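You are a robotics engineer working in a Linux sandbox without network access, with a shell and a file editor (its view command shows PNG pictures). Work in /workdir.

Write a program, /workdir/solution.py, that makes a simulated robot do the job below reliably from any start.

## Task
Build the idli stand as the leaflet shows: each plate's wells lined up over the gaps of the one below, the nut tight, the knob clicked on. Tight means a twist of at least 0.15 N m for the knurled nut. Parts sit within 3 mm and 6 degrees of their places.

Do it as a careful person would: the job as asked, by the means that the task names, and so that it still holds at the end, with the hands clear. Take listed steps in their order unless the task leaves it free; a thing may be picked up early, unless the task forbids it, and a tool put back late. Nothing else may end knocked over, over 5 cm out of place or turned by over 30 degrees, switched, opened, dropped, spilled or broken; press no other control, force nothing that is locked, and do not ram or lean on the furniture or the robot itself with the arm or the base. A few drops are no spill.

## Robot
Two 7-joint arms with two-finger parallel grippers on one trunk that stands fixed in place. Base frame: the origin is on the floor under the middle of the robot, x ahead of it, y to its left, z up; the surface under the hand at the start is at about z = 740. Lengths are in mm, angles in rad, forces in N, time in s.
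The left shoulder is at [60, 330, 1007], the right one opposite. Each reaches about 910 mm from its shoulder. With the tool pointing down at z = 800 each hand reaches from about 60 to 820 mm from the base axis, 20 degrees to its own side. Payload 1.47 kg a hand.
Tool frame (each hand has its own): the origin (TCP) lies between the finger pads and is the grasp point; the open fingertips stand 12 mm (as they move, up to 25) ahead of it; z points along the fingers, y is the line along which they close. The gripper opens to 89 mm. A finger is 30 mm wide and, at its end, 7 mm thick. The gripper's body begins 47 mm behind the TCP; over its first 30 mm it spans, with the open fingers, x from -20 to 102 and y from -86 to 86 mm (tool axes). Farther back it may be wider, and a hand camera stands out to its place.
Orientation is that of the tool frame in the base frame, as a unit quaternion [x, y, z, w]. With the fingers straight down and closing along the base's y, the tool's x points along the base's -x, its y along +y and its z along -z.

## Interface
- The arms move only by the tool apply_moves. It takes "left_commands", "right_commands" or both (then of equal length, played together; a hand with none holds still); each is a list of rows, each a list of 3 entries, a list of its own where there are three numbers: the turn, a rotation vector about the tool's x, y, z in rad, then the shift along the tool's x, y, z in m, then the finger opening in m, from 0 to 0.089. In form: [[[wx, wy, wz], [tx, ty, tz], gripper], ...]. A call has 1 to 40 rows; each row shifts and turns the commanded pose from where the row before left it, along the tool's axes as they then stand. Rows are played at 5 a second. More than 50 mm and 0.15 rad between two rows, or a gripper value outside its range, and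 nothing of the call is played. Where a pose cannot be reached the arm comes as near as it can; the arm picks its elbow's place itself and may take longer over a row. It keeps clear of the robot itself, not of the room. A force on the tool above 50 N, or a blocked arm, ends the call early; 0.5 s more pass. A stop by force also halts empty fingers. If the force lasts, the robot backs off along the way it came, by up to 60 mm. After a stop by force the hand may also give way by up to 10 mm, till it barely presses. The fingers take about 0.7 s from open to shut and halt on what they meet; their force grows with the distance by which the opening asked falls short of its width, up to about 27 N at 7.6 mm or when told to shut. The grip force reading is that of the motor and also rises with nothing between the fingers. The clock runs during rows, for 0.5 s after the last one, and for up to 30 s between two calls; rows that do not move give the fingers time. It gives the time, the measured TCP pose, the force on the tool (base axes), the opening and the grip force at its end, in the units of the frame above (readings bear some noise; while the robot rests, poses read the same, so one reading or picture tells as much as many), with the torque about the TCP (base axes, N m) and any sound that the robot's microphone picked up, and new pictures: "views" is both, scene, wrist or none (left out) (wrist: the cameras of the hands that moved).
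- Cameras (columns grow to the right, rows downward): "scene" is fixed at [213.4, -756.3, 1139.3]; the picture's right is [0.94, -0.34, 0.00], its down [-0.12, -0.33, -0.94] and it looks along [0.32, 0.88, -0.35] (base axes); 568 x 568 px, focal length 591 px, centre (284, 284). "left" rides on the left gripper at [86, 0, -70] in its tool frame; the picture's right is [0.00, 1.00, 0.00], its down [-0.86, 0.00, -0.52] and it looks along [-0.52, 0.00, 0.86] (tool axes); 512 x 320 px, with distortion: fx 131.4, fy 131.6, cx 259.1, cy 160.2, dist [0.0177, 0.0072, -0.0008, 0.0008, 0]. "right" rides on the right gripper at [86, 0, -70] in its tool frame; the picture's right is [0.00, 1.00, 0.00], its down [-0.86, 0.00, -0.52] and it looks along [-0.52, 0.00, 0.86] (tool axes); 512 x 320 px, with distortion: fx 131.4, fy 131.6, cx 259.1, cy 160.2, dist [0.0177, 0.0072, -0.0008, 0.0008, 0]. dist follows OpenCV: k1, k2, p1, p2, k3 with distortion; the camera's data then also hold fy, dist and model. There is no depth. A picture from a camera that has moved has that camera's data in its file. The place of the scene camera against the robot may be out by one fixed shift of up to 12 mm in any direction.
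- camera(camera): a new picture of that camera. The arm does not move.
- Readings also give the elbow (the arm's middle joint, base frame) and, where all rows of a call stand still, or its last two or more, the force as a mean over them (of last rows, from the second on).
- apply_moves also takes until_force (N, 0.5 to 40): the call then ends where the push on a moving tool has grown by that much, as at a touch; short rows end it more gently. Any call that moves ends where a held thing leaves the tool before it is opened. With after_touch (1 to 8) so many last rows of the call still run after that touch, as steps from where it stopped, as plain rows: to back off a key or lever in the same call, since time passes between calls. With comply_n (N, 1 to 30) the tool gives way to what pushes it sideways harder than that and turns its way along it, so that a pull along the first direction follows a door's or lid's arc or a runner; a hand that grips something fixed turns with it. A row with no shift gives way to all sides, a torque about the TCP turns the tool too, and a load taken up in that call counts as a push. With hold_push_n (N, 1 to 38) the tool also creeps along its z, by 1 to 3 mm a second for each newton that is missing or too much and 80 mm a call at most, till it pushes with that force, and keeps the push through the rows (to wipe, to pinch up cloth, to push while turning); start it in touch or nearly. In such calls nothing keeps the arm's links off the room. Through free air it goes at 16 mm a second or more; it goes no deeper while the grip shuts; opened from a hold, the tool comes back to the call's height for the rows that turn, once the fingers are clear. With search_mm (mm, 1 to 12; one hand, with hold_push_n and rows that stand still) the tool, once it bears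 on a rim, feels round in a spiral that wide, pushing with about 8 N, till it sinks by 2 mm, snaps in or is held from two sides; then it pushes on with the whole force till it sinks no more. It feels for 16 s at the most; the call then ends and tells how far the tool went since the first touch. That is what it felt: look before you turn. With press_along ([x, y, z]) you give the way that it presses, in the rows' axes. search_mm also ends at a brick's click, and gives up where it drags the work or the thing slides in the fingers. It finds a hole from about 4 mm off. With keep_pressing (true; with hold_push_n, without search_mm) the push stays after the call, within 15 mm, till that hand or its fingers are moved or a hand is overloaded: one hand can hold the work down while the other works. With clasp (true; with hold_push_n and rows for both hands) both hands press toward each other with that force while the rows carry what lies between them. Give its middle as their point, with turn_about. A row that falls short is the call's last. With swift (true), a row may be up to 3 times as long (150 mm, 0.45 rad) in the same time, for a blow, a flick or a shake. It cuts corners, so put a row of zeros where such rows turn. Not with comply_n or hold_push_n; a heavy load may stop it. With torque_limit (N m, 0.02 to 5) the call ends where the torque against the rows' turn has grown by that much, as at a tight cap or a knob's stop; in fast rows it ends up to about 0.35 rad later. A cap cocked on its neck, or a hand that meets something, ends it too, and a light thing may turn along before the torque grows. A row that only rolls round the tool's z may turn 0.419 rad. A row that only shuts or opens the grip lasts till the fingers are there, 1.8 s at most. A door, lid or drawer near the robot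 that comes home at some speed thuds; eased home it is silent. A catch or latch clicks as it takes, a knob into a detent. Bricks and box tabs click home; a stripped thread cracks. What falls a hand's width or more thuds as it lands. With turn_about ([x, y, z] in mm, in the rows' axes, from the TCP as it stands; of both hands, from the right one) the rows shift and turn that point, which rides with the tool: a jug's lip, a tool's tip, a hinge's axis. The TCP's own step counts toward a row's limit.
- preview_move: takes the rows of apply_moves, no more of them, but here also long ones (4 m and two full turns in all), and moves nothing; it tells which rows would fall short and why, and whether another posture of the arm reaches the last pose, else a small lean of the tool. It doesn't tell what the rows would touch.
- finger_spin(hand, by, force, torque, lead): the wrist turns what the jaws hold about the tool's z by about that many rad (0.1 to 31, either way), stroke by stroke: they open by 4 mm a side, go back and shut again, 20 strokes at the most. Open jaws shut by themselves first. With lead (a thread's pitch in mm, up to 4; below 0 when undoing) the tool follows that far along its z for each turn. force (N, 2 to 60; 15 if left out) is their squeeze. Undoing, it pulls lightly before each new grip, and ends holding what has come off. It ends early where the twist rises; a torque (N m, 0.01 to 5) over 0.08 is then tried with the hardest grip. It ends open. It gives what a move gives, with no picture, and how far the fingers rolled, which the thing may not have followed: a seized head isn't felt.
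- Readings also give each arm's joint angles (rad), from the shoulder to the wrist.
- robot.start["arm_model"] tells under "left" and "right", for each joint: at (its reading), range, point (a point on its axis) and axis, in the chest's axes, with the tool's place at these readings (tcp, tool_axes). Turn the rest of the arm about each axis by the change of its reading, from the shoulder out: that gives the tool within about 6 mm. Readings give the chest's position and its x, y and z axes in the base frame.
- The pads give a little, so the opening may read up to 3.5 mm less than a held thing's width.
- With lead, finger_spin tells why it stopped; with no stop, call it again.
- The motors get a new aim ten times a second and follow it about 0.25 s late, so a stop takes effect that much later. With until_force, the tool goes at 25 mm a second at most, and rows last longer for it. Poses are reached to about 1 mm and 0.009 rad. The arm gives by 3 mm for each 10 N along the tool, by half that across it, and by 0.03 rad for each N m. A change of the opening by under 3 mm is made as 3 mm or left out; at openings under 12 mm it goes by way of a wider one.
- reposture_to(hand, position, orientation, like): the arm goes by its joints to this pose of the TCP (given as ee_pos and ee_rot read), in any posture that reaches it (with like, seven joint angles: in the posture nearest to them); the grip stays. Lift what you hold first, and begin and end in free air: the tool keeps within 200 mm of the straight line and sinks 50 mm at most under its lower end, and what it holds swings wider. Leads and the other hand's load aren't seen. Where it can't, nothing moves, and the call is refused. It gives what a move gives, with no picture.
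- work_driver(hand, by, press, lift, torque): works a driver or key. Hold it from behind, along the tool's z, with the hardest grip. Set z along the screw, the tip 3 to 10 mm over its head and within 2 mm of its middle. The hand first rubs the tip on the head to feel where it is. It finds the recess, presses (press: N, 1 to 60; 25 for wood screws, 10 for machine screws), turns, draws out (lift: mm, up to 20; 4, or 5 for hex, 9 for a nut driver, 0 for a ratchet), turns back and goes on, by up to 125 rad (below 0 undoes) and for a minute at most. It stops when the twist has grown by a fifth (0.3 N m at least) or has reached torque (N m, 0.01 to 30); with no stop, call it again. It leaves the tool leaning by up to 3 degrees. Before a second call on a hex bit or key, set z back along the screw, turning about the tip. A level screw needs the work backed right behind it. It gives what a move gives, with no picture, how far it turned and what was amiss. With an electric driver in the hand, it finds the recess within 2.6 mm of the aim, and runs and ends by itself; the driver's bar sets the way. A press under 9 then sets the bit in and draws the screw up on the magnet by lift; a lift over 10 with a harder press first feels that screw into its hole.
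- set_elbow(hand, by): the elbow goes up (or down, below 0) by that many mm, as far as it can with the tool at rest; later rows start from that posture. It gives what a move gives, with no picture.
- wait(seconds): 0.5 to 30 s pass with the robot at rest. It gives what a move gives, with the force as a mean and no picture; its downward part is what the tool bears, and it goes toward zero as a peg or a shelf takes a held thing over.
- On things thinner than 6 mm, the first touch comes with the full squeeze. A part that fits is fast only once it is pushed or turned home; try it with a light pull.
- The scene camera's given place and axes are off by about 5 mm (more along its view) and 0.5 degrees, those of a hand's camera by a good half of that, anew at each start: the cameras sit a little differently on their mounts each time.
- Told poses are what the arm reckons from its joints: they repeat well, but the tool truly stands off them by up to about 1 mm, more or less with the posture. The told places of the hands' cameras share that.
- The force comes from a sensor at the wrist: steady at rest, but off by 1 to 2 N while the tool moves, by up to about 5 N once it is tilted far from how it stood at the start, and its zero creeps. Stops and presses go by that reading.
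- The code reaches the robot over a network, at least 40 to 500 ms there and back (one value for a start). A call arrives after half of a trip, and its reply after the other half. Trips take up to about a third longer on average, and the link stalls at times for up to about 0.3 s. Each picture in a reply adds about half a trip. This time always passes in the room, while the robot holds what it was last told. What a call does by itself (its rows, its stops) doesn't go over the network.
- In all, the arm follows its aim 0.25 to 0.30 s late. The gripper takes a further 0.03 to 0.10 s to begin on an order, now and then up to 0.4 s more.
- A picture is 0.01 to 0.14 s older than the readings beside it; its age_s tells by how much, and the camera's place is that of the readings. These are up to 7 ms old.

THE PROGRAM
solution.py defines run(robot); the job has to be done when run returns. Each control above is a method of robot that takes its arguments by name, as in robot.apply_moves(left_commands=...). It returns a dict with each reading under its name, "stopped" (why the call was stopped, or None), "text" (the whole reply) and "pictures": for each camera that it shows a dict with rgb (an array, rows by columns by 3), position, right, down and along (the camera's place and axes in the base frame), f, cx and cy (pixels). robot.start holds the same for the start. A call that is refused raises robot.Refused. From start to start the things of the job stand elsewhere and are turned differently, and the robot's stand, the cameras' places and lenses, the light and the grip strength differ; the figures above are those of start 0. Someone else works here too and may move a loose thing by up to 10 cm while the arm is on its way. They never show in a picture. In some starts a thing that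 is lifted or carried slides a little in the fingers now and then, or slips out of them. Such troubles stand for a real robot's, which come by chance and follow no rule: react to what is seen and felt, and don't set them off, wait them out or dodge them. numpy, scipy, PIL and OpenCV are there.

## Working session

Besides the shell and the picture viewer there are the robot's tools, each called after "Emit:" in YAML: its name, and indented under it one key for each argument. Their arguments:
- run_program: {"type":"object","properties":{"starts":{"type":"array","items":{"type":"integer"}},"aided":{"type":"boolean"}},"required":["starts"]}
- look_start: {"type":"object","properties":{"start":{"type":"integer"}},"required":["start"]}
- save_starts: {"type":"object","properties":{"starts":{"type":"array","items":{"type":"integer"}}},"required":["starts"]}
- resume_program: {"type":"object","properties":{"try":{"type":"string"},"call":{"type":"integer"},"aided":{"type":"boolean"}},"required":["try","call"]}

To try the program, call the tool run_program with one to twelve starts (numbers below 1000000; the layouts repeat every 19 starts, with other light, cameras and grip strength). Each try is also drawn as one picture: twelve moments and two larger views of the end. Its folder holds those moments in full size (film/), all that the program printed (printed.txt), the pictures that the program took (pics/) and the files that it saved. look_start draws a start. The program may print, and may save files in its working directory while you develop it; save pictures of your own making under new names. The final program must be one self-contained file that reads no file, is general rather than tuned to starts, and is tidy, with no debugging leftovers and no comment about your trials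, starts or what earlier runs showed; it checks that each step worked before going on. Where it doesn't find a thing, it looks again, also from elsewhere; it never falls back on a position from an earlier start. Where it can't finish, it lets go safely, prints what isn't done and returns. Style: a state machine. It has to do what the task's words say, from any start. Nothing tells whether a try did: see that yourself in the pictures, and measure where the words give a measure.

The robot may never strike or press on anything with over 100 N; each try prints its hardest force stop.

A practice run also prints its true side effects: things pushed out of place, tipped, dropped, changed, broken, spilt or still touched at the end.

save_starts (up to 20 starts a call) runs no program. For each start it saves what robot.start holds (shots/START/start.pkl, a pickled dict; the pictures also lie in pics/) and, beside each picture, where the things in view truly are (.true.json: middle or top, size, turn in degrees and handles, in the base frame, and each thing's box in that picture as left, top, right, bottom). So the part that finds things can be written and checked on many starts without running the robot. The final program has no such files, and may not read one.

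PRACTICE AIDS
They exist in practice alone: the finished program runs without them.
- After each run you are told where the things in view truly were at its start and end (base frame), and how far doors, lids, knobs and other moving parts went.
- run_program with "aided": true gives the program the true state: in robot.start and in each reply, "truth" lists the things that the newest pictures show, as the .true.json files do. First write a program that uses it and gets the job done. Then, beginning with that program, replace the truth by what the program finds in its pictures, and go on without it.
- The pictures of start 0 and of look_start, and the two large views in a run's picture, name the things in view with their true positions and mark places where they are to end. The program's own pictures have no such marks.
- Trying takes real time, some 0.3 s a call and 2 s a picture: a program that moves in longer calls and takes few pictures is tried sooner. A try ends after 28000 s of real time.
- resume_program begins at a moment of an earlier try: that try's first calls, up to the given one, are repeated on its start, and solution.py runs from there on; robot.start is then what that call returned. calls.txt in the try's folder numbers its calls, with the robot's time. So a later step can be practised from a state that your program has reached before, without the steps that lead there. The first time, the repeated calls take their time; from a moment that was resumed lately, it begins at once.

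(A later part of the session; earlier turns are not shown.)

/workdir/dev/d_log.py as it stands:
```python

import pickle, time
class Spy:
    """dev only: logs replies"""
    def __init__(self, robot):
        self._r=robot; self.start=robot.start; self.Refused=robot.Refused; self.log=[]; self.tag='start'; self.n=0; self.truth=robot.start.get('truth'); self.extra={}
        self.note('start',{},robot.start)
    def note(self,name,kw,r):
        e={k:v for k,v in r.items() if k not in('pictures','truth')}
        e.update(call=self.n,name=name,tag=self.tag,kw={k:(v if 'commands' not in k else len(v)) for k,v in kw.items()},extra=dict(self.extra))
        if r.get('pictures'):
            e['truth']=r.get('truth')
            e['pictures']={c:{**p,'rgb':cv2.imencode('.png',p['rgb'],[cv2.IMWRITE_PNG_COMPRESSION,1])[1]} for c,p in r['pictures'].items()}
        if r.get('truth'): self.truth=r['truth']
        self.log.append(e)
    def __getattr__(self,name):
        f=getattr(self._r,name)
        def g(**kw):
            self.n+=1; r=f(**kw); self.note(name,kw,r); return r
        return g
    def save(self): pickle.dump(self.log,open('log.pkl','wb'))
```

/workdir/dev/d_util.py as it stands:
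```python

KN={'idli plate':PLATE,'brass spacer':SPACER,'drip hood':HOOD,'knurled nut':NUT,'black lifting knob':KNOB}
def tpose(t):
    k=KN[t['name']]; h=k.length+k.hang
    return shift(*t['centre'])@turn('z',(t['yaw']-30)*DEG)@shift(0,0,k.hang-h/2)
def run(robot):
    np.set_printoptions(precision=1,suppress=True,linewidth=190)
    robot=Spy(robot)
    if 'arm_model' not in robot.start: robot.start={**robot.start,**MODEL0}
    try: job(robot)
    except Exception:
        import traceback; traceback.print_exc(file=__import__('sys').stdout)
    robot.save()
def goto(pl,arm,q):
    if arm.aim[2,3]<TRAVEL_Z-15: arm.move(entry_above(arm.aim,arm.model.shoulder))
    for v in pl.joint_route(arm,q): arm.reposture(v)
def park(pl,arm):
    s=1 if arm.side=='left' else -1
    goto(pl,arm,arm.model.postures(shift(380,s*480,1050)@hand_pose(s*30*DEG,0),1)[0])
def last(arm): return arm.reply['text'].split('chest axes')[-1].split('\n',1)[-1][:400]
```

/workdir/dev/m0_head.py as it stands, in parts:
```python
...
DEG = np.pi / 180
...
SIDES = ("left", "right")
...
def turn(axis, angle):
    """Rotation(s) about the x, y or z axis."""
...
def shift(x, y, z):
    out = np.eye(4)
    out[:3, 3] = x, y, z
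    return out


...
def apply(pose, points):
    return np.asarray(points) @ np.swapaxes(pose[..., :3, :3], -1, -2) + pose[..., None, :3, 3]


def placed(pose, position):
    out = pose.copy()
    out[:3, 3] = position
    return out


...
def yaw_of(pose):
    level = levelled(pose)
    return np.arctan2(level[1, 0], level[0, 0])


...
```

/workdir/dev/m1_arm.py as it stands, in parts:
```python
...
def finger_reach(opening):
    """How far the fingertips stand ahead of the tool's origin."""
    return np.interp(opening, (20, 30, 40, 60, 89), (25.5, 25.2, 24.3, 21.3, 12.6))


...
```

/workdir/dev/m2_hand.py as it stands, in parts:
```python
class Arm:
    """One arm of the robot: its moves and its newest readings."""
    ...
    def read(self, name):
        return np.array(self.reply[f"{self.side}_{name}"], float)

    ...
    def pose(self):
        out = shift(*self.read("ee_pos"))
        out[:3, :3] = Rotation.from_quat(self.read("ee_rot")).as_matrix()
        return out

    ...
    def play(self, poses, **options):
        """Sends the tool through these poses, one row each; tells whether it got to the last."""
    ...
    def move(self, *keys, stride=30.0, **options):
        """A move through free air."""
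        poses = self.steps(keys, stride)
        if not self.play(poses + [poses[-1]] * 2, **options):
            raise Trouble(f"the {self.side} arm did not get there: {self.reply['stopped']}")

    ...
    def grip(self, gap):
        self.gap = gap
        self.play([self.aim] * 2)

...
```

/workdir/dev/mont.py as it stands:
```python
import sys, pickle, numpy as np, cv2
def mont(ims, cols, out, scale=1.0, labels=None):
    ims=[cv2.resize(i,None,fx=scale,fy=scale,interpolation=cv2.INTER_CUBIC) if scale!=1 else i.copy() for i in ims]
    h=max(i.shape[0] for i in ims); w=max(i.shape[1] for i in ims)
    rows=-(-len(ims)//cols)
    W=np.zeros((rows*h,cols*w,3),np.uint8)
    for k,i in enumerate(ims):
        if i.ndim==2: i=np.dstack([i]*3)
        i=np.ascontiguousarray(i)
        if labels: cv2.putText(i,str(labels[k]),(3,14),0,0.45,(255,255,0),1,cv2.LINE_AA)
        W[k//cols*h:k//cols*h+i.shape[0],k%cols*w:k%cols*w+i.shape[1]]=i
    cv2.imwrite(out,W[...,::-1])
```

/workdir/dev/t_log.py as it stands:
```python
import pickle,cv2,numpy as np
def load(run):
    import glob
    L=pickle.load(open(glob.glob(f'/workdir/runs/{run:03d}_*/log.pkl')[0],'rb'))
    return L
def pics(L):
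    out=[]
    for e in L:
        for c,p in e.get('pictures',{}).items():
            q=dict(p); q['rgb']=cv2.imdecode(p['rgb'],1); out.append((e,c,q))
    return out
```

```bash
cd /workdir; head -32 runs/012_start0/printed.txt | cut -c1-330; cd dev; python3 -c "
from t_log import *; from mont import mont; from cam0 import *
L=load(12); P=[x for x in pics(L) if x[1]!='scene']
print([(i,e['tag']) for i,(e,c,p) in enumerate(P)])
print([ (e['call'],e.get('heard')) for e in L if 'heard' in e])
mont([P[i][2]['rgb'][40:260,120:400] for i in (1,3,4,5,6,9,10,11,12)],3,'/tmp/a.png',1.7)
"
```

```text
26.4 [-0.1 -0.1  0.1] [(' foot', [568.0, 110.0, 832.0], -74.0, 0), (' hood', [567.0, 110.0, 886.0], 80.0, 0), ('d nut', [568.0, 110.0, 902.0], 25.0, 0), (' knob', [645.0, -280.0, 764.0], 90.0, 0)]
0 0.13 3.116 : [[1.0, 0.0, 0.0], [0.0, 1.0, 0.0001], [0.0, -0.0001, 1.0]] 
1 0.12 3.092 : [[1.0, 0.0, 0.0], [0.0, 1.0, 0.0], [0.0, 0.0, 1.0]] 
2 0.16 3.074 : [[1.0, 0.0, 0.0], [0.0, 1.0, 0.0], [0.0, 0.0, 1.0]] [(' foot', [568.0, 111.0, 832.0], -75.0, 0), ('d nut', [568.0, 111.0, 902.0], 22.0, 0)]
3 0.14 3.052 : [[1.0, 0.0, 0.0], [0.0, 1.0, 0.0], [0.0, 0.0, 1.0]] 
4 0.14 3.034 : [[1.0, 0.0, 0.0], [0.0, 1.0, 0.0], [0.0, 0.0, 1.0]] 
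5 0.16 3.012 : [[1.0, 0.0, 0.0], [0.0, 1.0, 0.0], [0.0, 0.0, 1.0]] [(' foot', [568.0, 111.0, 832.0], -75.0, 0), ('d nut', [568.0, 111.0, 902.0], 18.0, 0)]
6 0.13 2.995 : [[1.0, 0.0, 0.0], [0.0, 1.0, 0.0], [0.0, 0.0, 1.0]] 
7 0.13 2.971 : [[1.0, 0.0, 0.0], [0.0, 1.0, 0.0], [0.0, 0.0, 1.0]] 
8 0.17 2.955 : [[1.0, 0.0, 0.0], [0.0, 1.0, 0.0], [0.0, 0.0, 1.0]] [(' foot', [568.0, 111.0, 832.0], -75.0, 0), ('d nut', [568.0, 111.0, 902.0], 15.0, 0)]
9 0.14 2.931 : [[1.0, 0.0, 0.0], [0.0, 1.0, 0.0], [0.0, 0.0, 1.0]] 
10 0.15 2.917 : [[1.0, 0.0, 0.0], [0.0, 1.0, 0.0], [0.0, 0.0, 1.0]] 
11 0.15 2.893 : [[1.0, 0.0, 0.0], [0.0, 1.0, 0.0], [0.0, 0.0, 1.0]] [(' foot', [568.0, 111.0, 832.0], -75.0, 0), ('d nut', [568.0, 111.0, 902.0], 11.0, 0)]
12 0.17 2.877 : [[1.0, 0.0, 0.0], [0.0, 1.0, 0.0], [0.0, 0.0, 1.0]] 
13 0.16 2.853 : [[1.0, 0.0, 0.0], [0.0, 1.0, 0.0], [0.0, 0.0, 1.0]] 
14 0.15 2.828 : [[1.0, 0.0, 0.0], [0.0, 1.0, 0.0], [0.0, 0.0, 1.0]] [(' foot', [568.0, 111.0, 832.0], -75.0, 0), ('d nut', [568.0, 111.0, 902.0], 8.0, 0)]
15 0.16 2.816 : [[1.0, 0.0, 0.0], [0.0, 1.0, 0.0], [0.0, 0.0, 1.0]] 
[(' foot', [568.0, 111.0, 832.0], -75.0, 0), (' hood', [567.0, 111.0, 886.0], 76.0, 0), ('d nut', [568.0, 111.0, 902.0], 7.0, 0), (' knob', [645.0, -280.0, 764.0], 90.0, 0)]
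[(' foot', [568.0, 111.0, 832.0], -75.0, 0), (' hood', [567.0, 111.0, 886.0], 76.0, 0), ('d nut', [568.0, 111.0, 902.0], 7.0, 0), (' knob', [645.0, -280.0, 764.0], 90.0, 0)] call 30
  grip False 33.6 [-0.   0.   0.4] [ 0.1  0.5 -0.1  2.   1.2  0.7  1.1]
  lifted [(' knob', [645.0, -280.0, 815.0], 90.0, 0)]
  near [(' knob', [569.0, 111.0, 945.0], 91.0, 0)]
  thread [0. 0.] True [568.  110.2 922.9] [-1.2  0.9  1.3] stopped in row 10 (right hand): the force on the tool change [(' knob', [569.0, 110.0, 939.0], 91.0, 0)] call 59
  thread [-1.  0.] True [567.3 111.1 913.4] [-1.1  0.   1.2] stopped in row 29 (right hand): the force on the tool change [(' knob', [568.0, 111.0, 929.0], 91.0, 0)] call 64
[(' knob', [568.0, 111.0, 929.0], 91.0, 0)]
[(' knob', [568.0, 111.0, 929.0], 91.0, 0)] call 68
press 3 True 943.4 [-1.2  0.1  0.5] stopped in row 18 (left hand): the force on the tool changed by as much as was asked; the commanded pose now lies on the row's line, as far along as the tool got ['stopped', 'text', 'clock', 'chest position', 'chest axes', 'stopped in row 18 (left hand)', 'truth', 'pictures'] [(' knob', [568.0
press 6 True 943.4 [-1.4  0.3  0.6] stopped in row 6 (left hand): the force on the tool changed by as much as was asked; the commanded pose now lies on the row's line, as far along as the tool got ['stopped', 'text', 'clock', 'chest position', 'chest axes', 'stopped in row 6 (left hand)', 'truth', 'pictures'] [(' knob', [568.0, 
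press 10 True 943.4 [-1.3  0.7  0.8] stopped in row 9 (left hand): the force on the tool changed by as much as was asked; the commanded pose now lies on the row's line, as far along as the tool got ['stopped', 'text', 'clock', 'chest position', 'chest axes', 'stopped in row 9 (left hand)', 'truth', 'pictures'] [(' knob', [568.0,
press 15 True 942.2 [-1.4 -0.2 -0.1] heard: snap
stopped in row 14 (left hand): the force on the tool changed by as much as was asked; the commanded pose now lies on the row's line, as far along as the tool got ['stopped', 'text', 'clock', 'chest position', 'chest axes', 'heard', 'stopped in row 14 (left hand)', 'truth', 'pictures'] [(' knob', [568.0, 111.0, 928.0], 91.0, 0)]
press 20 True 942.1 [-1.3  0.9  1. ] stopped in row 16 (left hand): the force on the tool changed by as much as was asked; the commanded pose now lies on the row's line, as far along as the tool got ['stopped', 'text', 'clock', 'chest position', 'chest axes', 'stopped in row 16 (left hand)', 'truth', 'pictures'] [(' knob', [568.
[(0, 'start'), (1, 'pre'), (2, 'pre'), (3, 'pre'), (4, 'open'), (5, 'grip'), (6, 'lift'), (7, 'hover'), (8, 'hover'), (9, 'near'), (10, 'after'), (11, 'after'), (12, 'after')]
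[(87, 'snap')]
```

View /tmp/a.png

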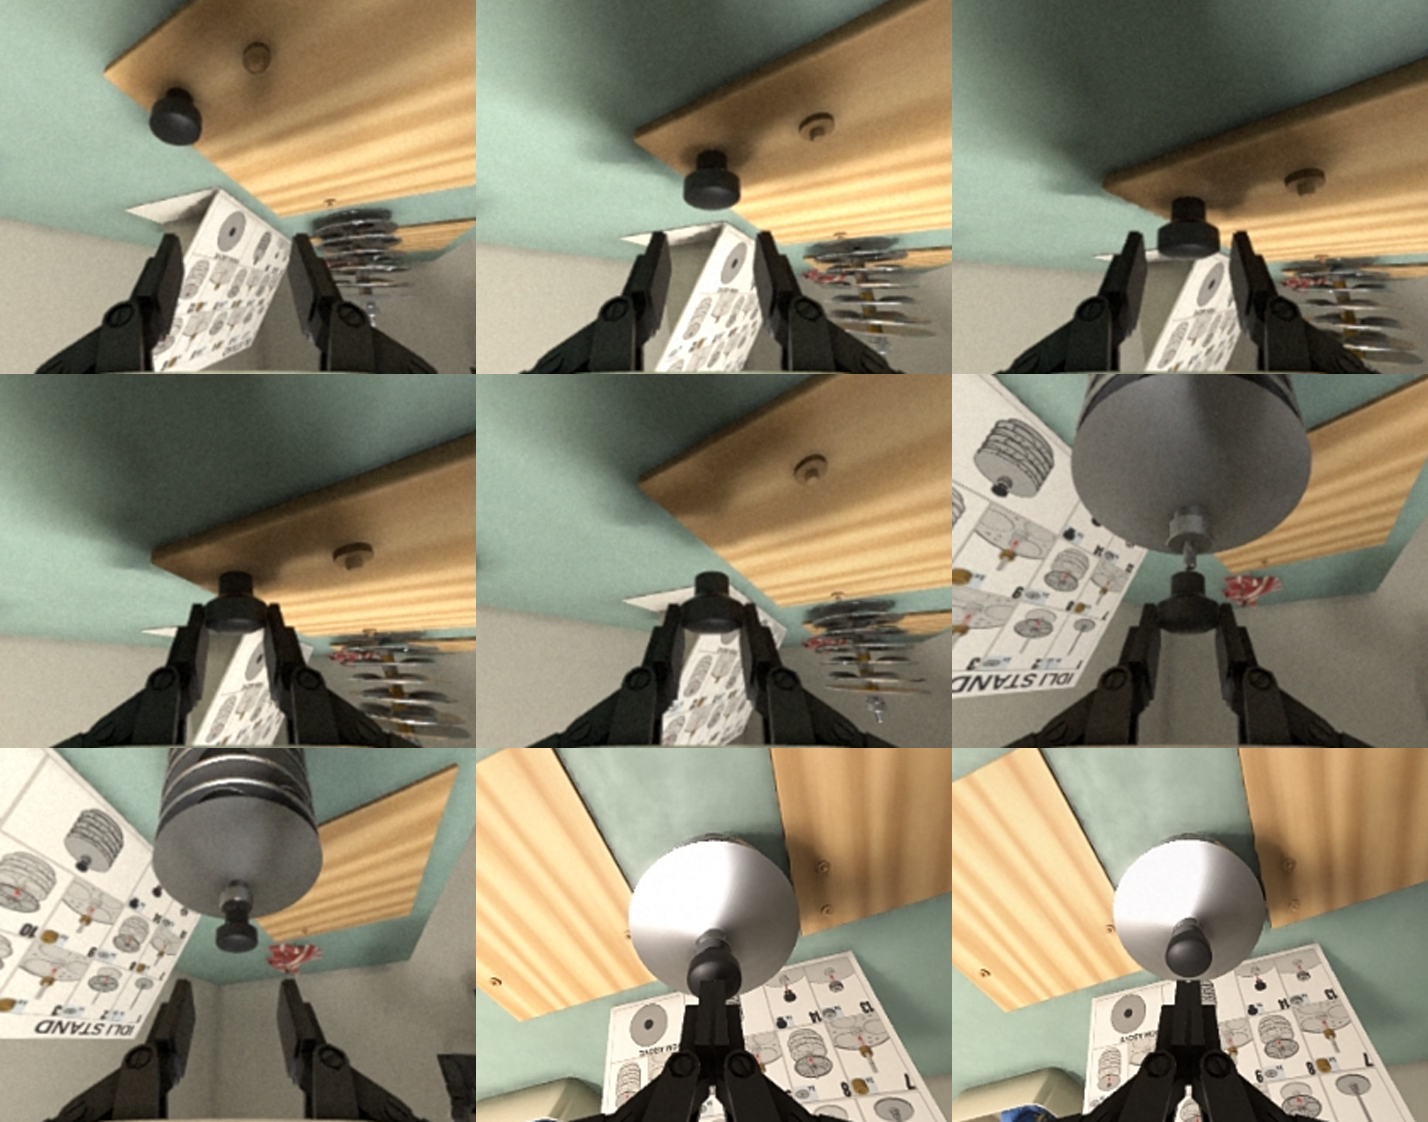

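```bash
cd /workdir
cd dev; cat > d_job5.py <<'E'

def job(robot):
    arms={h:Arm(robot,h) for h in SIDES}; arm=arms['left']
    def show():
        robot.camera(camera='scene')
        return [(t['name'][-5:],t['centre'][2] if 'foot' not in t['name'] else t['centre'],t['yaw']) for t in sorted(robot.truth,key=lambda t:t['centre'][2]) if abs(t['centre'][0]-568)<20 and abs(t['centre'][1]-110)<20 and 'spacer' not in t['name']]
    arm.gap=44; arm.move(placed(arm.aim,[568,110,896+3+25.2]),stride=10); arm.move(arm.aim@turn('z',-0.8)); print(arm.read('moment')*1000,show())
    for tq in (0.3,0.45,0.7):
        t0=arm.reply['clock']
        arm.reply=robot.finger_spin(hand='left',by=3,force=15,torque=tq,lead=1.25); arm.aim=arm.pose; arm.gap=44
        print('spin %.2f %.0f s'%(tq,arm.reply['clock']-t0),arm.pose[:3,3],arm.opening,arm.joints,last(arm),show(),'call',robot.n)
        arm.move(arm.aim@turn('z',-0.3)); m0=arm.read('moment')[2]; arm.grip(0); out=[]
        for k in range(7):
            arm.play([arm.aim@turn('z',0.02)]); out.append(round(arm.read('moment')[2]-m0,2))
        print('  static',*out,arm.reply.get('heard'),show()); arm.grip(44)
    print('end call',robot.n)
E
cat m0_head.py m1_arm.py d_cam.py m2_hand.py m4_plan.py d_log.py d_model.py d_util.py d_job5.py > ../solution.py; python3 -m py_compile ../solution.py
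```

```text
(no output)
```

Emit:
resume_program:
  try: "011_start0"
  call: 388
  aided: true

```text
start 0: the program ran to its end; ended at 1040 s after 42 calls; force stops 0; side effects: none; picture: runs/013_start0/film.png
truly, at the start (base frame, mm): idli stand foot middle [568.0, 110.0, 832.0], turned -73.0 degrees; idli plate middle [443.0, 461.0, 759.0], turned 100.0 degrees; brass spacer middle [636.0, 512.0, 755.0], turned 145.0 degrees; idli plate middle [443.0, 289.0, 759.0], turned 165.0 degrees; brass spacer middle [585.0, 250.0, 759.0], turned 90.0 degrees; idli plate middle [597.0, 375.0, 759.0], turned 130.0 degrees; brass spacer middle [645.0, 250.0, 759.0], turned 90.0 degrees; idli plate middle [443.0, -69.0, 759.0], turned -170.0 degrees; brass spacer middle [585.0, -30.0, 759.0], turned 90.0 degrees; idli plate middle [443.0, -241.0, 759.0], turned 115.0 degrees; brass spacer middle [565.0, -286.0, 755.0], turned -50.0 degrees; drip hood middle [597.0, -155.0, 759.0], turned 90.0 degrees; knurled nut middle [645.0, -30.0, 755.0], turned 90.0 degrees; black lifting knob middle [645.0, -280.0, 764.0], turned 90.0 degrees; hood board middle [520.0, -155.0, 749.0], turned -90.0 degrees; plate board middle [520.0, 375.0, 749.0], turned -90.0 degrees
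truly, at the end (base frame, mm): idli stand foot middle [566.0, 114.0, 832.0], turned -85.0 degrees; idli plate middle [567.0, 114.0, 791.0], turned 94.0 degrees; idli plate middle [567.0, 113.0, 767.0], turned 156.0 degrees; idli plate middle [566.0, 113.0, 815.0], turned 153.0 degrees; idli plate middle [566.0, 114.0, 862.0], turned 152.0 degrees; idli plate middle [567.0, 114.0, 838.0], turned 93.0 degrees; drip hood middle [566.0, 114.0, 886.0], turned 67.0 degrees; knurled nut middle [566.0, 114.0, 902.0], turned -39.0 degrees; black lifting knob middle [645.0, -280.0, 764.0], turned 90.0 degrees; idli stand leaflet middle [812.0, 65.0, 873.0], turned -93.0 degrees; plate board middle [520.0, 375.0, 749.0], turned -90.0 degrees; hood board middle [520.0, -155.0, 749.0], turned -90.0 degrees; folded orange t-shirt middle [535.0, -694.0, 771.0], turned -89.0 degrees; folded white t-shirt middle [545.0, -690.0, 750.0], turned -91.0 degrees
[ -70. -130.    0.] [('plate', 767.0, 167.0), ('plate', 791.0, 107.0), ('plate', 815.0, 166.0), (' foot', [568.0, 110.0, 832.0], -73.0), ('plate', 839.0, 106.0), ('plate', 863.0, 165.0), (' hood', 886.0, 80.0), ('d nut', 902.0, 25.0)]
spin 0.30 11 s [566.9 110.3 924.8] 40.3 [-0.1  0.4  0.5  1.8 -0.2  1.1 -2.5] fingers rolled: 3.002
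strokes: 2 [('plate', 767.0, 36.0), ('plate', 791.0, -25.0), ('plate', 815.0, 34.0), (' foot', [566.0, 110.0, 832.0], 156.0), ('plate', 838.0, -26.0), ('plate', 862.0, 34.0), (' hood', 886.0, -52.0), ('d nut', 902.0, -148.0)] call 5
  static 0.1 0.09 0.09 0.08 0.03 0.05 0.03 None [('plate', 767.0, 36.0), ('plate', 791.0, -25.0), ('plate', 815.0, 34.0), (' foot', [566.0, 110.0, 832.0], 156.0), ('plate', 838.0, -26.0), ('plate', 862.0, 33.0), (' hood', 886.0, -52.0), ('d nut', 902.0, -148.0)]
spin 0.45 24 s [567.7 111.6 926. ] 40.3 [-0.1  0.4  0.6  1.7 -0.3  1.1 -2.1] fingers rolled: 3.002
strokes: 3 [('plate', 767.0, -85.0), ('plate', 791.0, -146.0), ('plate', 815.0, -87.0), (' foot', [568.0, 113.0, 832.0], 35.0), ('plate', 838.0, -147.0), ('plate', 862.0, -88.0), (' hood', 886.0, -173.0), ('d nut', 902.0, 81.0)] call 18
  static 0.24 0.27 0.26 0.25 0.26 0.26 0.26 None [('plate', 767.0, -89.0), ('plate', 791.0, -150.0), ('plate', 815.0, -92.0), (' foot', [568.0, 113.0, 832.0], 30.0), ('plate', 838.0, -152.0), ('plate', 862.0, -93.0), (' hood', 886.0, -178.0), ('d nut', 902.0, 76.0)]
spin 0.70 16 s [566.8 114.  927.8] 42.4 [-0.2  0.4  0.7  1.7 -0.3  1.1 -2.8] fingers rolled: 3.002
strokes: 2 [('plate', 767.0, 156.0), ('plate', 791.0, 95.0), ('plate', 815.0, 153.0), (' foot', [566.0, 114.0, 832.0], -85.0), ('plate', 838.0, 93.0), ('plate', 862.0, 152.0), (' hood', 886.0, 67.0), ('d nut', 902.0, -39.0)] call 31
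  static 0.1 0.11 0.07 0.08 0.05 0.05 0.05 None [('plate', 767.0, 156.0), ('plate', 791.0, 94.0), ('plate', 815.0, 153.0), (' foot', [566.0, 114.0, 832.0], -85.0), ('plate', 838.0, 93.0), ('plate', 862.0, 152.0), (' hood', 886.0, 67.0), ('d nut', 902.0, -39.0)]
end call 42
```

```bash
cd /workdir
cd dev; cat > d_job5.py <<'E'

def job(robot):
    arms={h:Arm(robot,h) for h in SIDES}; arm=arms['left']
    def show():
        robot.camera(camera='scene')
        return [(t['name'][-5:],t['centre'][2] if 'foot' not in t['name'] else t['centre'],t['yaw']) for t in sorted(robot.truth,key=lambda t:t['centre'][2]) if abs(t['centre'][0]-568)<20 and abs(t['centre'][1]-110)<20 and 'spacer' not in t['name']]
    arm.gap=44; arm.move(placed(arm.aim,[568,110,896+3+25.2]),stride=10); arm.move(arm.aim@turn('z',-1.5)); print(arm.read('moment')*1000,show())
    for tq in (0.24,0.3,0.36):
        m0=arm.read('moment')[2]; arm.grip(0); a=arm.pose; t0=arm.reply['clock']
        arm.play([arm.aim@turn('z',0.04*k) for k in range(1,26)],hold_push_n=12,torque_limit=tq)
        print('turn %.2f %.0f s'%(tq,arm.reply['clock']-t0),'%.2f'%yaw_of(np.linalg.inv(a)@arm.pose),arm.pose[:3,3],arm.opening,arm.read('wrist_force'),'%.2f'%(arm.read('moment')[2]-m0),last(arm),show(),'call',robot.n)
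        arm.aim=arm.pose; arm.grip(44); print('   ',arm.pose[:3,3],show()); arm.move(placed(arm.aim@turn('z',-0.5),[568,110,896+3+25.2]))
    print('end call',robot.n)
E
cat m0_head.py m1_arm.py d_cam.py m2_hand.py m4_plan.py d_log.py d_model.py d_util.py d_job5.py > ../solution.py; python3 -m py_compile ../solution.py
```

```text
(no output)
```

Emit:
resume_program:
  try: "011_start0"
  call: 388
  aided: true

```text
start 0: the program ran to its end; ended at 988 s after 21 calls; force stops 0; side effects: none; picture: runs/014_start0/film.png
truly, at the start (base frame, mm): idli stand foot middle [568.0, 110.0, 832.0], turned -73.0 degrees; idli plate middle [443.0, 461.0, 759.0], turned 100.0 degrees; brass spacer middle [636.0, 512.0, 755.0], turned 145.0 degrees; idli plate middle [443.0, 289.0, 759.0], turned 165.0 degrees; brass spacer middle [585.0, 250.0, 759.0], turned 90.0 degrees; idli plate middle [597.0, 375.0, 759.0], turned 130.0 degrees; brass spacer middle [645.0, 250.0, 759.0], turned 90.0 degrees; idli plate middle [443.0, -69.0, 759.0], turned -170.0 degrees; brass spacer middle [585.0, -30.0, 759.0], turned 90.0 degrees; idli plate middle [443.0, -241.0, 759.0], turned 115.0 degrees; brass spacer middle [565.0, -286.0, 755.0], turned -50.0 degrees; drip hood middle [597.0, -155.0, 759.0], turned 90.0 degrees; knurled nut middle [645.0, -30.0, 755.0], turned 90.0 degrees; black lifting knob middle [645.0, -280.0, 764.0], turned 90.0 degrees; hood board middle [520.0, -155.0, 749.0], turned -90.0 degrees; plate board middle [520.0, 375.0, 749.0], turned -90.0 degrees
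truly, at the end (base frame, mm): idli stand foot middle [571.0, 111.0, 832.0], turned -78.0 degrees; idli plate middle [572.0, 111.0, 791.0], turned 101.0 degrees; idli plate middle [572.0, 110.0, 767.0], turned 162.0 degrees; idli plate middle [571.0, 110.0, 815.0], turned 160.0 degrees; idli plate middle [571.0, 111.0, 862.0], turned 159.0 degrees; idli plate middle [572.0, 111.0, 838.0], turned 100.0 degrees; drip hood middle [571.0, 111.0, 886.0], turned 73.0 degrees; knurled nut middle [571.0, 111.0, 902.0], turned -31.0 degrees; black lifting knob middle [645.0, -280.0, 764.0], turned 90.0 degrees; idli stand leaflet middle [812.0, 65.0, 873.0], turned -93.0 degrees; hood board middle [520.0, -155.0, 749.0], turned -90.0 degrees; plate board middle [520.0, 375.0, 749.0], turned -90.0 degrees; folded orange t-shirt middle [535.0, -694.0, 771.0], turned -89.0 degrees; folded white t-shirt middle [545.0, -690.0, 750.0], turned -91.0 degrees
0), ('d nut', 902.0, 25.0)]
turn 0.24 2 s 0.09 [568.6 110.3 923.2] 27.2 [-1.5 -0.2  0.7] -0.01 stopped in row 3 (left hand): the torque grew by the amount asked; the commanded pose is now the measured one [('plate', 767.0, 166.0), ('plate', 791.0, 105.0), ('plate', 815.0, 165.0), (' foot', [569.0, 111.0, 832.0], -74.0), ('plate', 839.0, 105.0), ('plate', 863.0, 164.0), (' hood', 886.0, 79.0), ('d nut', 902.0, 20.0)] call 6
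    [568.6 110.4 923.2] [('plate', 767.0, 166.0), ('plate', 791.0, 105.0), ('plate', 815.0, 165.0), (' foot', [569.0, 111.0, 832.0], -74.0), ('plate', 839.0, 105.0), ('plate', 863.0, 164.0), (' hood', 886.0, 79.0), ('d nut', 902.0, 20.0)]
turn 0.30 6 s 0.78 [570.  110.3 919.9] 25.9 [-0.6  0.4 -0.1] -0.18 stopped in row 21 (left hand): the torque grew by the amount asked; the commanded pose is now the measured one [('plate', 767.0, 164.0), ('plate', 791.0, 103.0), ('plate', 815.0, 162.0), (' foot', [570.0, 111.0, 832.0], -76.0), ('plate', 839.0, 102.0), ('plate', 862.0, 162.0), (' hood', 886.0, 76.0), ('d nut', 902.0, -3.0)] call 12
    [569.9 110.2 919.9] [('plate', 767.0, 164.0), ('plate', 791.0, 103.0), ('plate', 815.0, 162.0), (' foot', [570.0, 111.0, 832.0], -76.0), ('plate', 839.0, 102.0), ('plate', 862.0, 162.0), (' hood', 886.0, 76.0), ('d nut', 902.0, -3.0)]
turn 0.36 7 s 0.99 [570.  110.7 917.9] 25.9 [-2.2  2.1 12.3] 0.28 : [[1.0, 0.0, 0.0003], [0.0, 1.0, 0.0], [-0.0003, 0.0, 1.0]] [('plate', 767.0, 162.0), ('plate', 791.0, 101.0), ('plate', 815.0, 160.0), (' foot', [571.0, 111.0, 832.0], -78.0), ('plate', 838.0, 100.0), ('plate', 862.0, 159.0), (' hood', 886.0, 74.0), ('d nut', 902.0, -31.0)] call 18
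    [570.  110.7 917.9] [('plate', 767.0, 162.0), ('plate', 791.0, 101.0), ('plate', 815.0, 160.0), (' foot', [571.0, 111.0, 832.0], -78.0), ('plate', 838.0, 100.0), ('plate', 862.0, 159.0), (' hood', 886.0, 73.0), ('d nut', 902.0, -31.0)]
Traceback (most recent call last):
  File "solution.py", line 616, in run
    try: job(robot)
         ~~~^^^^^^^
  File "solution.py", line 638, in job
    arm.aim=arm.pose; arm.grip(44); print('   ',arm.pose[:3,3],show()); arm.move(placed(arm.aim@turn('z',-0.5),[568,110,896+3+25.2]))
                                                                        ~~~~~~~~^^^^^^^^^^^^^^^^^^^^^^^^^^^^^^^^^^^^^^^^^^^^^^^^^^^^^
  File "solution.py", line 311, in move
    raise Trouble(f"the {self.side} arm did not get there: {self.reply['stopped']}")
<run_path>.Trouble: the left arm did not get there: None
```

```bash
cd /workdir
cd dev; cat > t_start.py <<'E'
import pickle,numpy as np,cv2,json
def start(n): return pickle.load(open(f'/workdir/shots/{n}/start.pkl','rb'))
def truth(n):
    out={}
    for c in ('scene','left','right'):
        for t in json.load(open(f'/workdir/shots/{n}/pics/000_{c}.true.json'))['things']: out[(t['name'],tuple(t['centre']))]=t
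    return list(out.values())
E
python3 -c "
from t_start import *; from mont import mont; from t_log import *
S=[start(n) for n in range(39)]
A=np.array([s['pictures'][c]['rgb'] for s in S for c in ('left','right')])
print([ (s['left_ee_pos'],s['right_ee_pos'],s['left_opening']) for s in S[:6]])
m=np.median(A,0).astype(np.uint8)
g=(255*(m/255.)**0.5).astype(np.uint8)
cv2.imwrite('/tmp/mean.png',m[...,::-1])
im=cv2.resize(g[160:,60:460],None,fx=4,fy=4,interpolation=cv2.INTER_CUBIC)
for x in range(60,460,20): cv2.line(im,((x-60)*4+2,0),((x-60)*4+2,8),(255,0,0)); cv2.putText(im,str(x),((x-60)*4-10,20),0,0.4,(255,0,0))
for y in range(160,320,20): cv2.line(im,(0,(y-160)*4+2),(8,(y-160)*4+2),(255,0,0)); cv2.putText(im,str(y),(10,(y-160)*4+6),0,0.4,(255,0,0))
g=(255*(A[0]/255.)**0.5).astype(np.uint8)
mont([im,cv2.resize(g[160:,60:460],None,fx=4,fy=4,interpolation=cv2.INTER_CUBIC)],1,'/tmp/a.png')
"
```

```text
[([415.2, 204.0, 1031.7], [456.0, -78.3, 1026.0], 88.8), ([432.3, 164.3, 1026.4], [600.3, -276.3, 991.1], 88.8), ([483.8, 363.7, 1053.2], [526.9, -85.9, 1022.8], 88.9), ([462.8, 227.1, 1010.5], [416.7, -201.2, 1038.5], 88.8), ([449.4, 277.3, 1007.7], [428.7, -174.6, 1077.7], 88.8), ([427.8, 272.8, 1044.6], [376.9, -106.0, 1086.9], 88.8)]
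```

View /tmp/a.png

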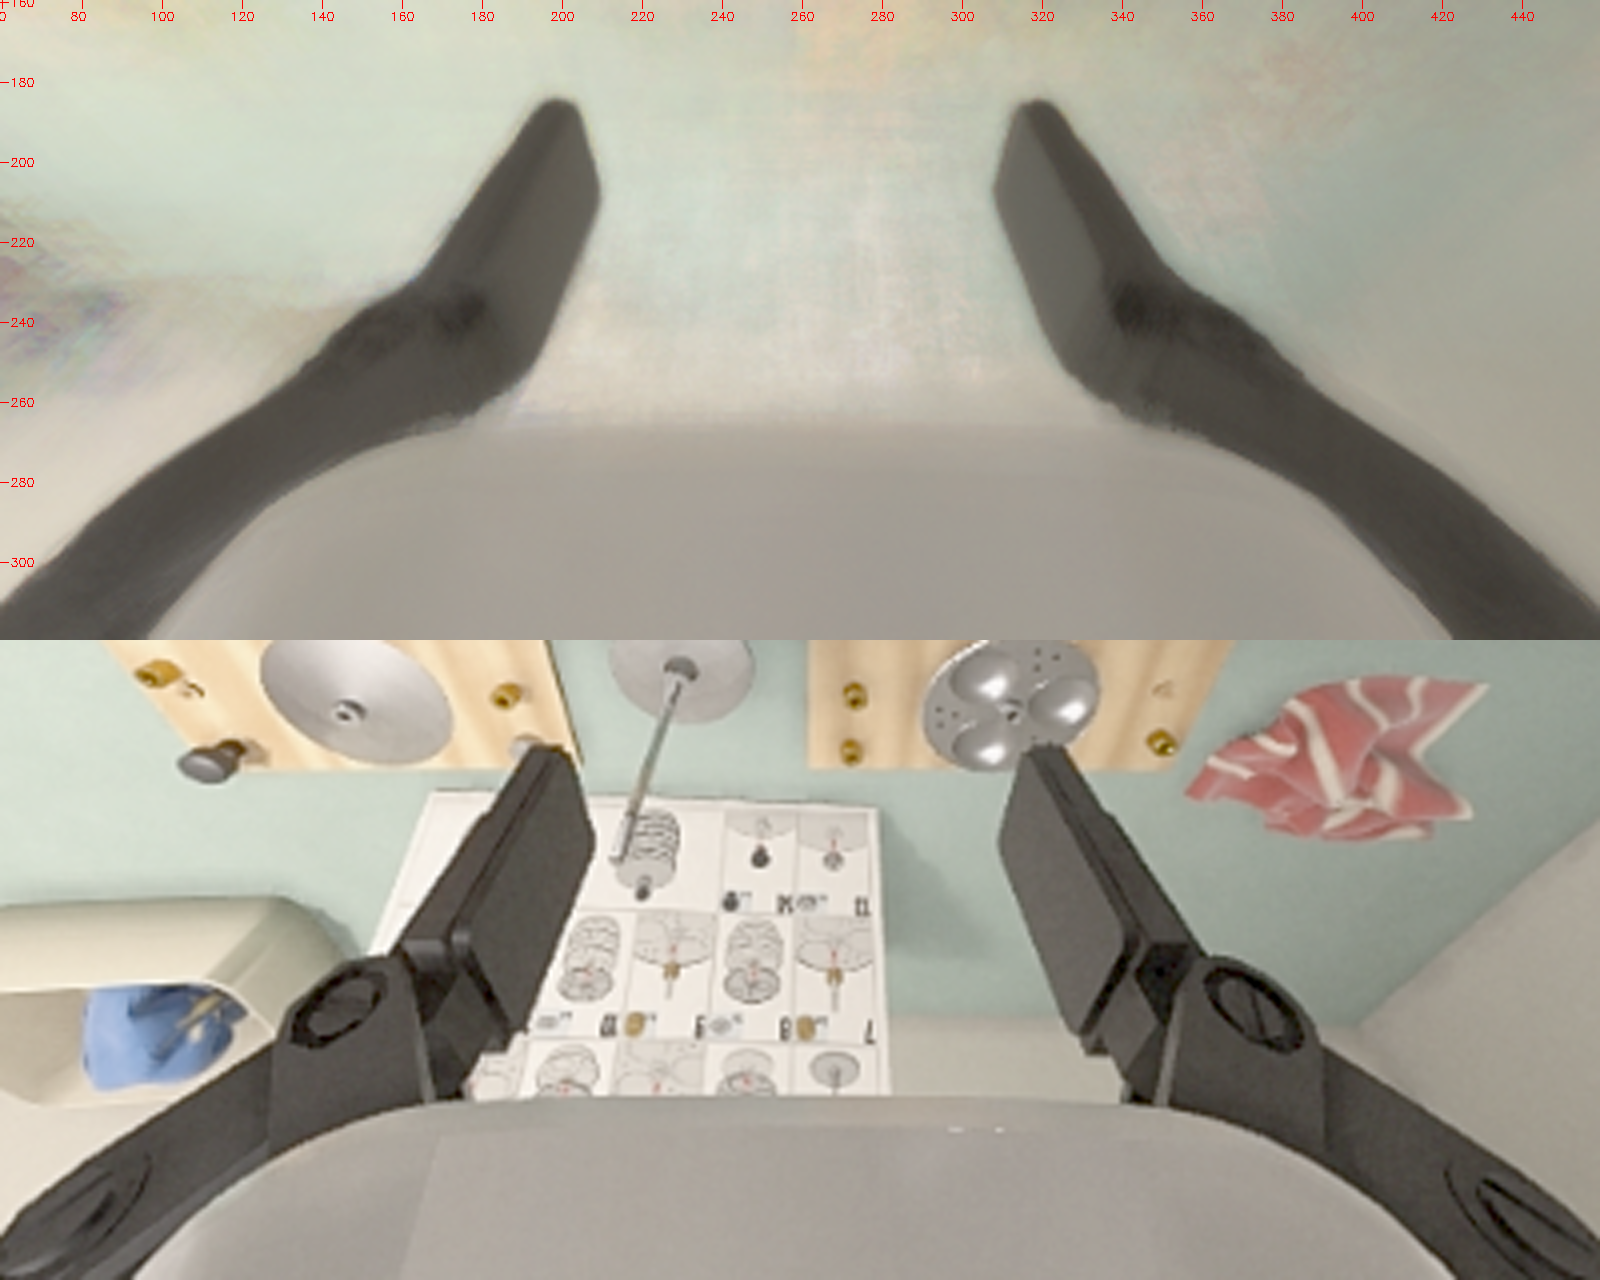

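```bash
cd /workdir/dev; cat > t_cal.py <<'E'
# learn gripper edge geometry from start pictures
import numpy as np, cv2, pickle
from scipy import ndimage, optimize
from scipy.spatial.transform import Rotation
from t_start import *
from mont import mont
exec(open('m0_head.py').read())
S=[start(n) for n in range(39)]
P=[(s['pictures'][c],s[c+'_ee_pos'],s[c+'_ee_rot'],s[c+'_opening']) for s in S for c in ('left','right')]
M=[]
for p,pos,q,o in P:
    T=shift(*pos); T[:3,:3]=Rotation.from_quat(q).as_matrix(); C=shift(*p['position']); C[:3,:3]=np.array([p['right'],p['down'],p['along']]).T
    M.append(np.linalg.inv(T)@C)
M=np.array(M); np.set_printoptions(precision=4,suppress=True,linewidth=150)
print(M[0::2].mean(0),M[1::2].mean(0),M.std(0),sep='\n')
print({k:v for k,v in P[0][0].items() if k!='rgb'})
print(set((p['f'],p['fy'],p['cx'],p['cy'],tuple(p['dist'])) for p,*_ in P))
E
python3 t_cal.py; cat /workdir/shots/0/pics/000_left.true.json | head -c 900
```

```text
[[  0.0001  -0.8558  -0.5173  86.0859]
 [  1.       0.0002  -0.0002  -0.003 ]
 [  0.0003  -0.5173   0.8558 -69.1616]
 [  0.       0.       0.       1.    ]]
[[  0.0002  -0.8559  -0.5171  86.2215]
 [  1.       0.0004  -0.0002   0.2012]
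 [  0.0004  -0.5171   0.8559 -69.8297]
 [  0.       0.       0.       1.    ]]
[[0.001  0.0005 0.0009 0.5482]
 [0.     0.001  0.0011 0.5576]
 [0.001  0.0009 0.0005 0.4002]
 [0.     0.     0.     0.    ]]
{'position': array([ 329.4,  203.5, 1100.8]), 'right': array([-0.0008,  1.    , -0.0003]), 'down': array([0.8555, 0.0008, 0.5178]), 'along': array([ 0.5178,  0.0001, -0.8555]), 'f': 131.4, 'cx': 259.1, 'cy': 160.2, 'fy': 131.6, 'dist': array([ 0.0177,  0.0072, -0.0008,  0.0008,  0.    ]), 'model': 'radial', 'age_s': 0.045}
{(131.4, 131.6, 259.1, 160.2, (np.float64(0.0177), np.float64(0.0072), np.float64(-0.0008), np.float64(0.0008), np.float64(0.0)))}
{"time_s": 0.0, "things": [{"name": "idli stand foot", "centre": [568.0, 110.0, 832.0], "size": [116.0, 116.0, 184.0], "yaw": -73.0, "tilt": 0, "foot_top_z": [740.0, 924.0], "box": [212, 150, 249, 216]}, {"name": "idli plate", "centre": [443.0, 461.0, 759.0], "size": [142.0, 142.0, 20.0], "yaw": 100.0, "tilt": 0, "foot_top_z": [749.0, 769.0], "box": [328, 100, 390, 154]}, {"name": "brass spacer", "centre": [636.0, 512.0, 755.0], "size": [20.0, 20.0, 13.0], "yaw": 145.0, "tilt": 0, "foot_top_z": [749.0, 762.0], "box": [346, 182, 355, 189]}, {"name": "idli plate", "centre": [443.0, 289.0, 759.0], "size": [142.0, 142.0, 20.0], "yaw": 165.0, "tilt": 0, "foot_top_z": [749.0, 769.0], "box": [265, 101, 320, 155]}, {"name": "brass spacer", "centre": [585.0, 250.0, 759.0], "size": [20.0, 20.0, 13.0], "yaw": 90.0, "tilt": 0, "foot_top_z": [753.0, 766.0], "box": [270, 171, 277, 178]}, {"name": "idl
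```

```bash
cd /workdir/dev; cat > m3_view.py <<'E'


# ---------------------------------------------------------------------------------- pictures

MOUNT = shift(86, 0, -69.5) @ turn("y", -31.15 * DEG) @ turn("z", np.pi / 2)

# Edges of the open gripper as its camera sees them: two ends in the tool's axes, for the side y > 0.
GRIPPER_EDGES = np.array([
    [(-15.0, 44.4, 6.0), (-15.0, 44.4, -20.0)],
    [(10.0, 44.4, 12.6), (-10.0, 44.4, 12.6)],
    [(15.0, 51.4, -2.0), (15.0, 51.4, 9.0)],
    [(15.0, 46.5, 12.6), (15.0, 49.5, 12.6)],
    [(10.0, 70.0, -62.0), (10.0, 74.0, -48.0)],
    [(37.0, 3.0, -47.0), (37.0, 25.0, -47.0)]])


def gripper_mask(opening, project, shape):
    """The pixels in which the gripper hides the room."""
    mask = np.zeros(shape, np.uint8)
    side, tip = opening / 2, finger_reach(opening)
    finger = [(x, y, z) for x in (-16, 16) for y, z in
              ((side - 1, tip + 1), (side + 8, tip + 1), (side - 1, tip - 42), (side + 11, tip - 42))]
    link = [(x, y, z) for x in (-16, 20) for y, z in
            ((side, tip - 40), (side + 28, tip - 44), (side + 34, tip - 70), (50, -85), (10, -70))]
    body = [(x, y, z) for x in (0, 39) for y, z in ((0, -45), (45, -45), (45, -75), (0, -75))]
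    for corners in (finger, link, body):
        for sign in (1, -1):
            pixels = project(np.multiply(corners, (1, sign, 1))).clip(-2000, 2000)
            cv2.fillConvexPoly(mask, cv2.convexHull(np.round(pixels).astype(np.int32)), 1)
    return mask


class View:
    """One picture of a hand camera, and where it was taken from."""

    def __init__(self, picture, tool, mount, opening):
        self.tool, self.pose, self.opening = tool, tool @ mount, opening
        self.rgb = cv2.GaussianBlur(picture["rgb"].astype(np.float32), (0, 0), 0.6)
        self.focal = np.array([picture["f"], picture["fy"]])
        self.centre = np.array([picture["cx"], picture["cy"]])
        self.distortion = picture["dist"]
        hidden = gripper_mask(opening, lambda points: self.project(apply(tool, points)), self.rgb.shape[:2])
        self.open = (1 - hidden).astype(np.float32)

    @property
    def eye(self):
        return self.pose[:3, 3]

    def project(self, points):
        local = (points - self.eye) @ self.pose[:3, :3]
        x, y = np.moveaxis(np.clip(local[..., :2] / np.maximum(local[..., 2:], 1e-3), -4, 4), -1, 0)
        k1, k2, p1, p2, k3 = self.distortion
        r2 = x * x + y * y
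        gain = 1 + r2 * (k1 + r2 * (k2 + r2 * k3))
        return self.centre + self.focal * np.stack([x * gain + 2 * p1 * x * y + p2 * (r2 + 2 * x * x),
                                                    y * gain + 2 * p2 * x * y + p1 * (r2 + 2 * y * y)], -1)


def sample(image, pixels):
    """The values of an image at a grid of pixels; zero outside it."""
    return cv2.remap(image, pixels.astype(np.float32), None, cv2.INTER_LINEAR, borderMode=cv2.BORDER_CONSTANT)
E
cat >> t_cal.py <<'E'
exec(open('m1_arm.py').read()); exec(open('m3_view.py').read())
print(MOUNT)
mean=cv2.imread('/tmp/mean.png')[...,::-1]
v=View({**P[0][0],'rgb':mean},np.eye(4),MOUNT,88.8)
g=(255*(mean/255.)**0.5).astype(np.uint8)
im=cv2.resize(g[160:,60:460],None,fx=4,fy=4,interpolation=cv2.INTER_CUBIC)
f=lambda uv:tuple(np.round((uv-[60,160]+0.5)*4-0.5).astype(int))
for e in GRIPPER_EDGES:
    for s in (1,-1):
        a,b=v.project(e*[1,s,1]); cv2.line(im,f(a),f(b),(255,0,0))
for c in cv2.findContours((1-v.open).astype(np.uint8),0,2)[0]: cv2.polylines(im,[np.array([f(x[0]) for x in c])],True,(0,0,255))
cv2.imwrite('/tmp/a.png',im[...,::-1])
E
python3 t_cal.py | tail -4
```

```text
[[  0.      -0.8558  -0.5173  86.    ]
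 [  1.       0.       0.       0.    ]
 [  0.      -0.5173   0.8558 -69.5   ]
 [  0.       0.       0.       1.    ]]
```

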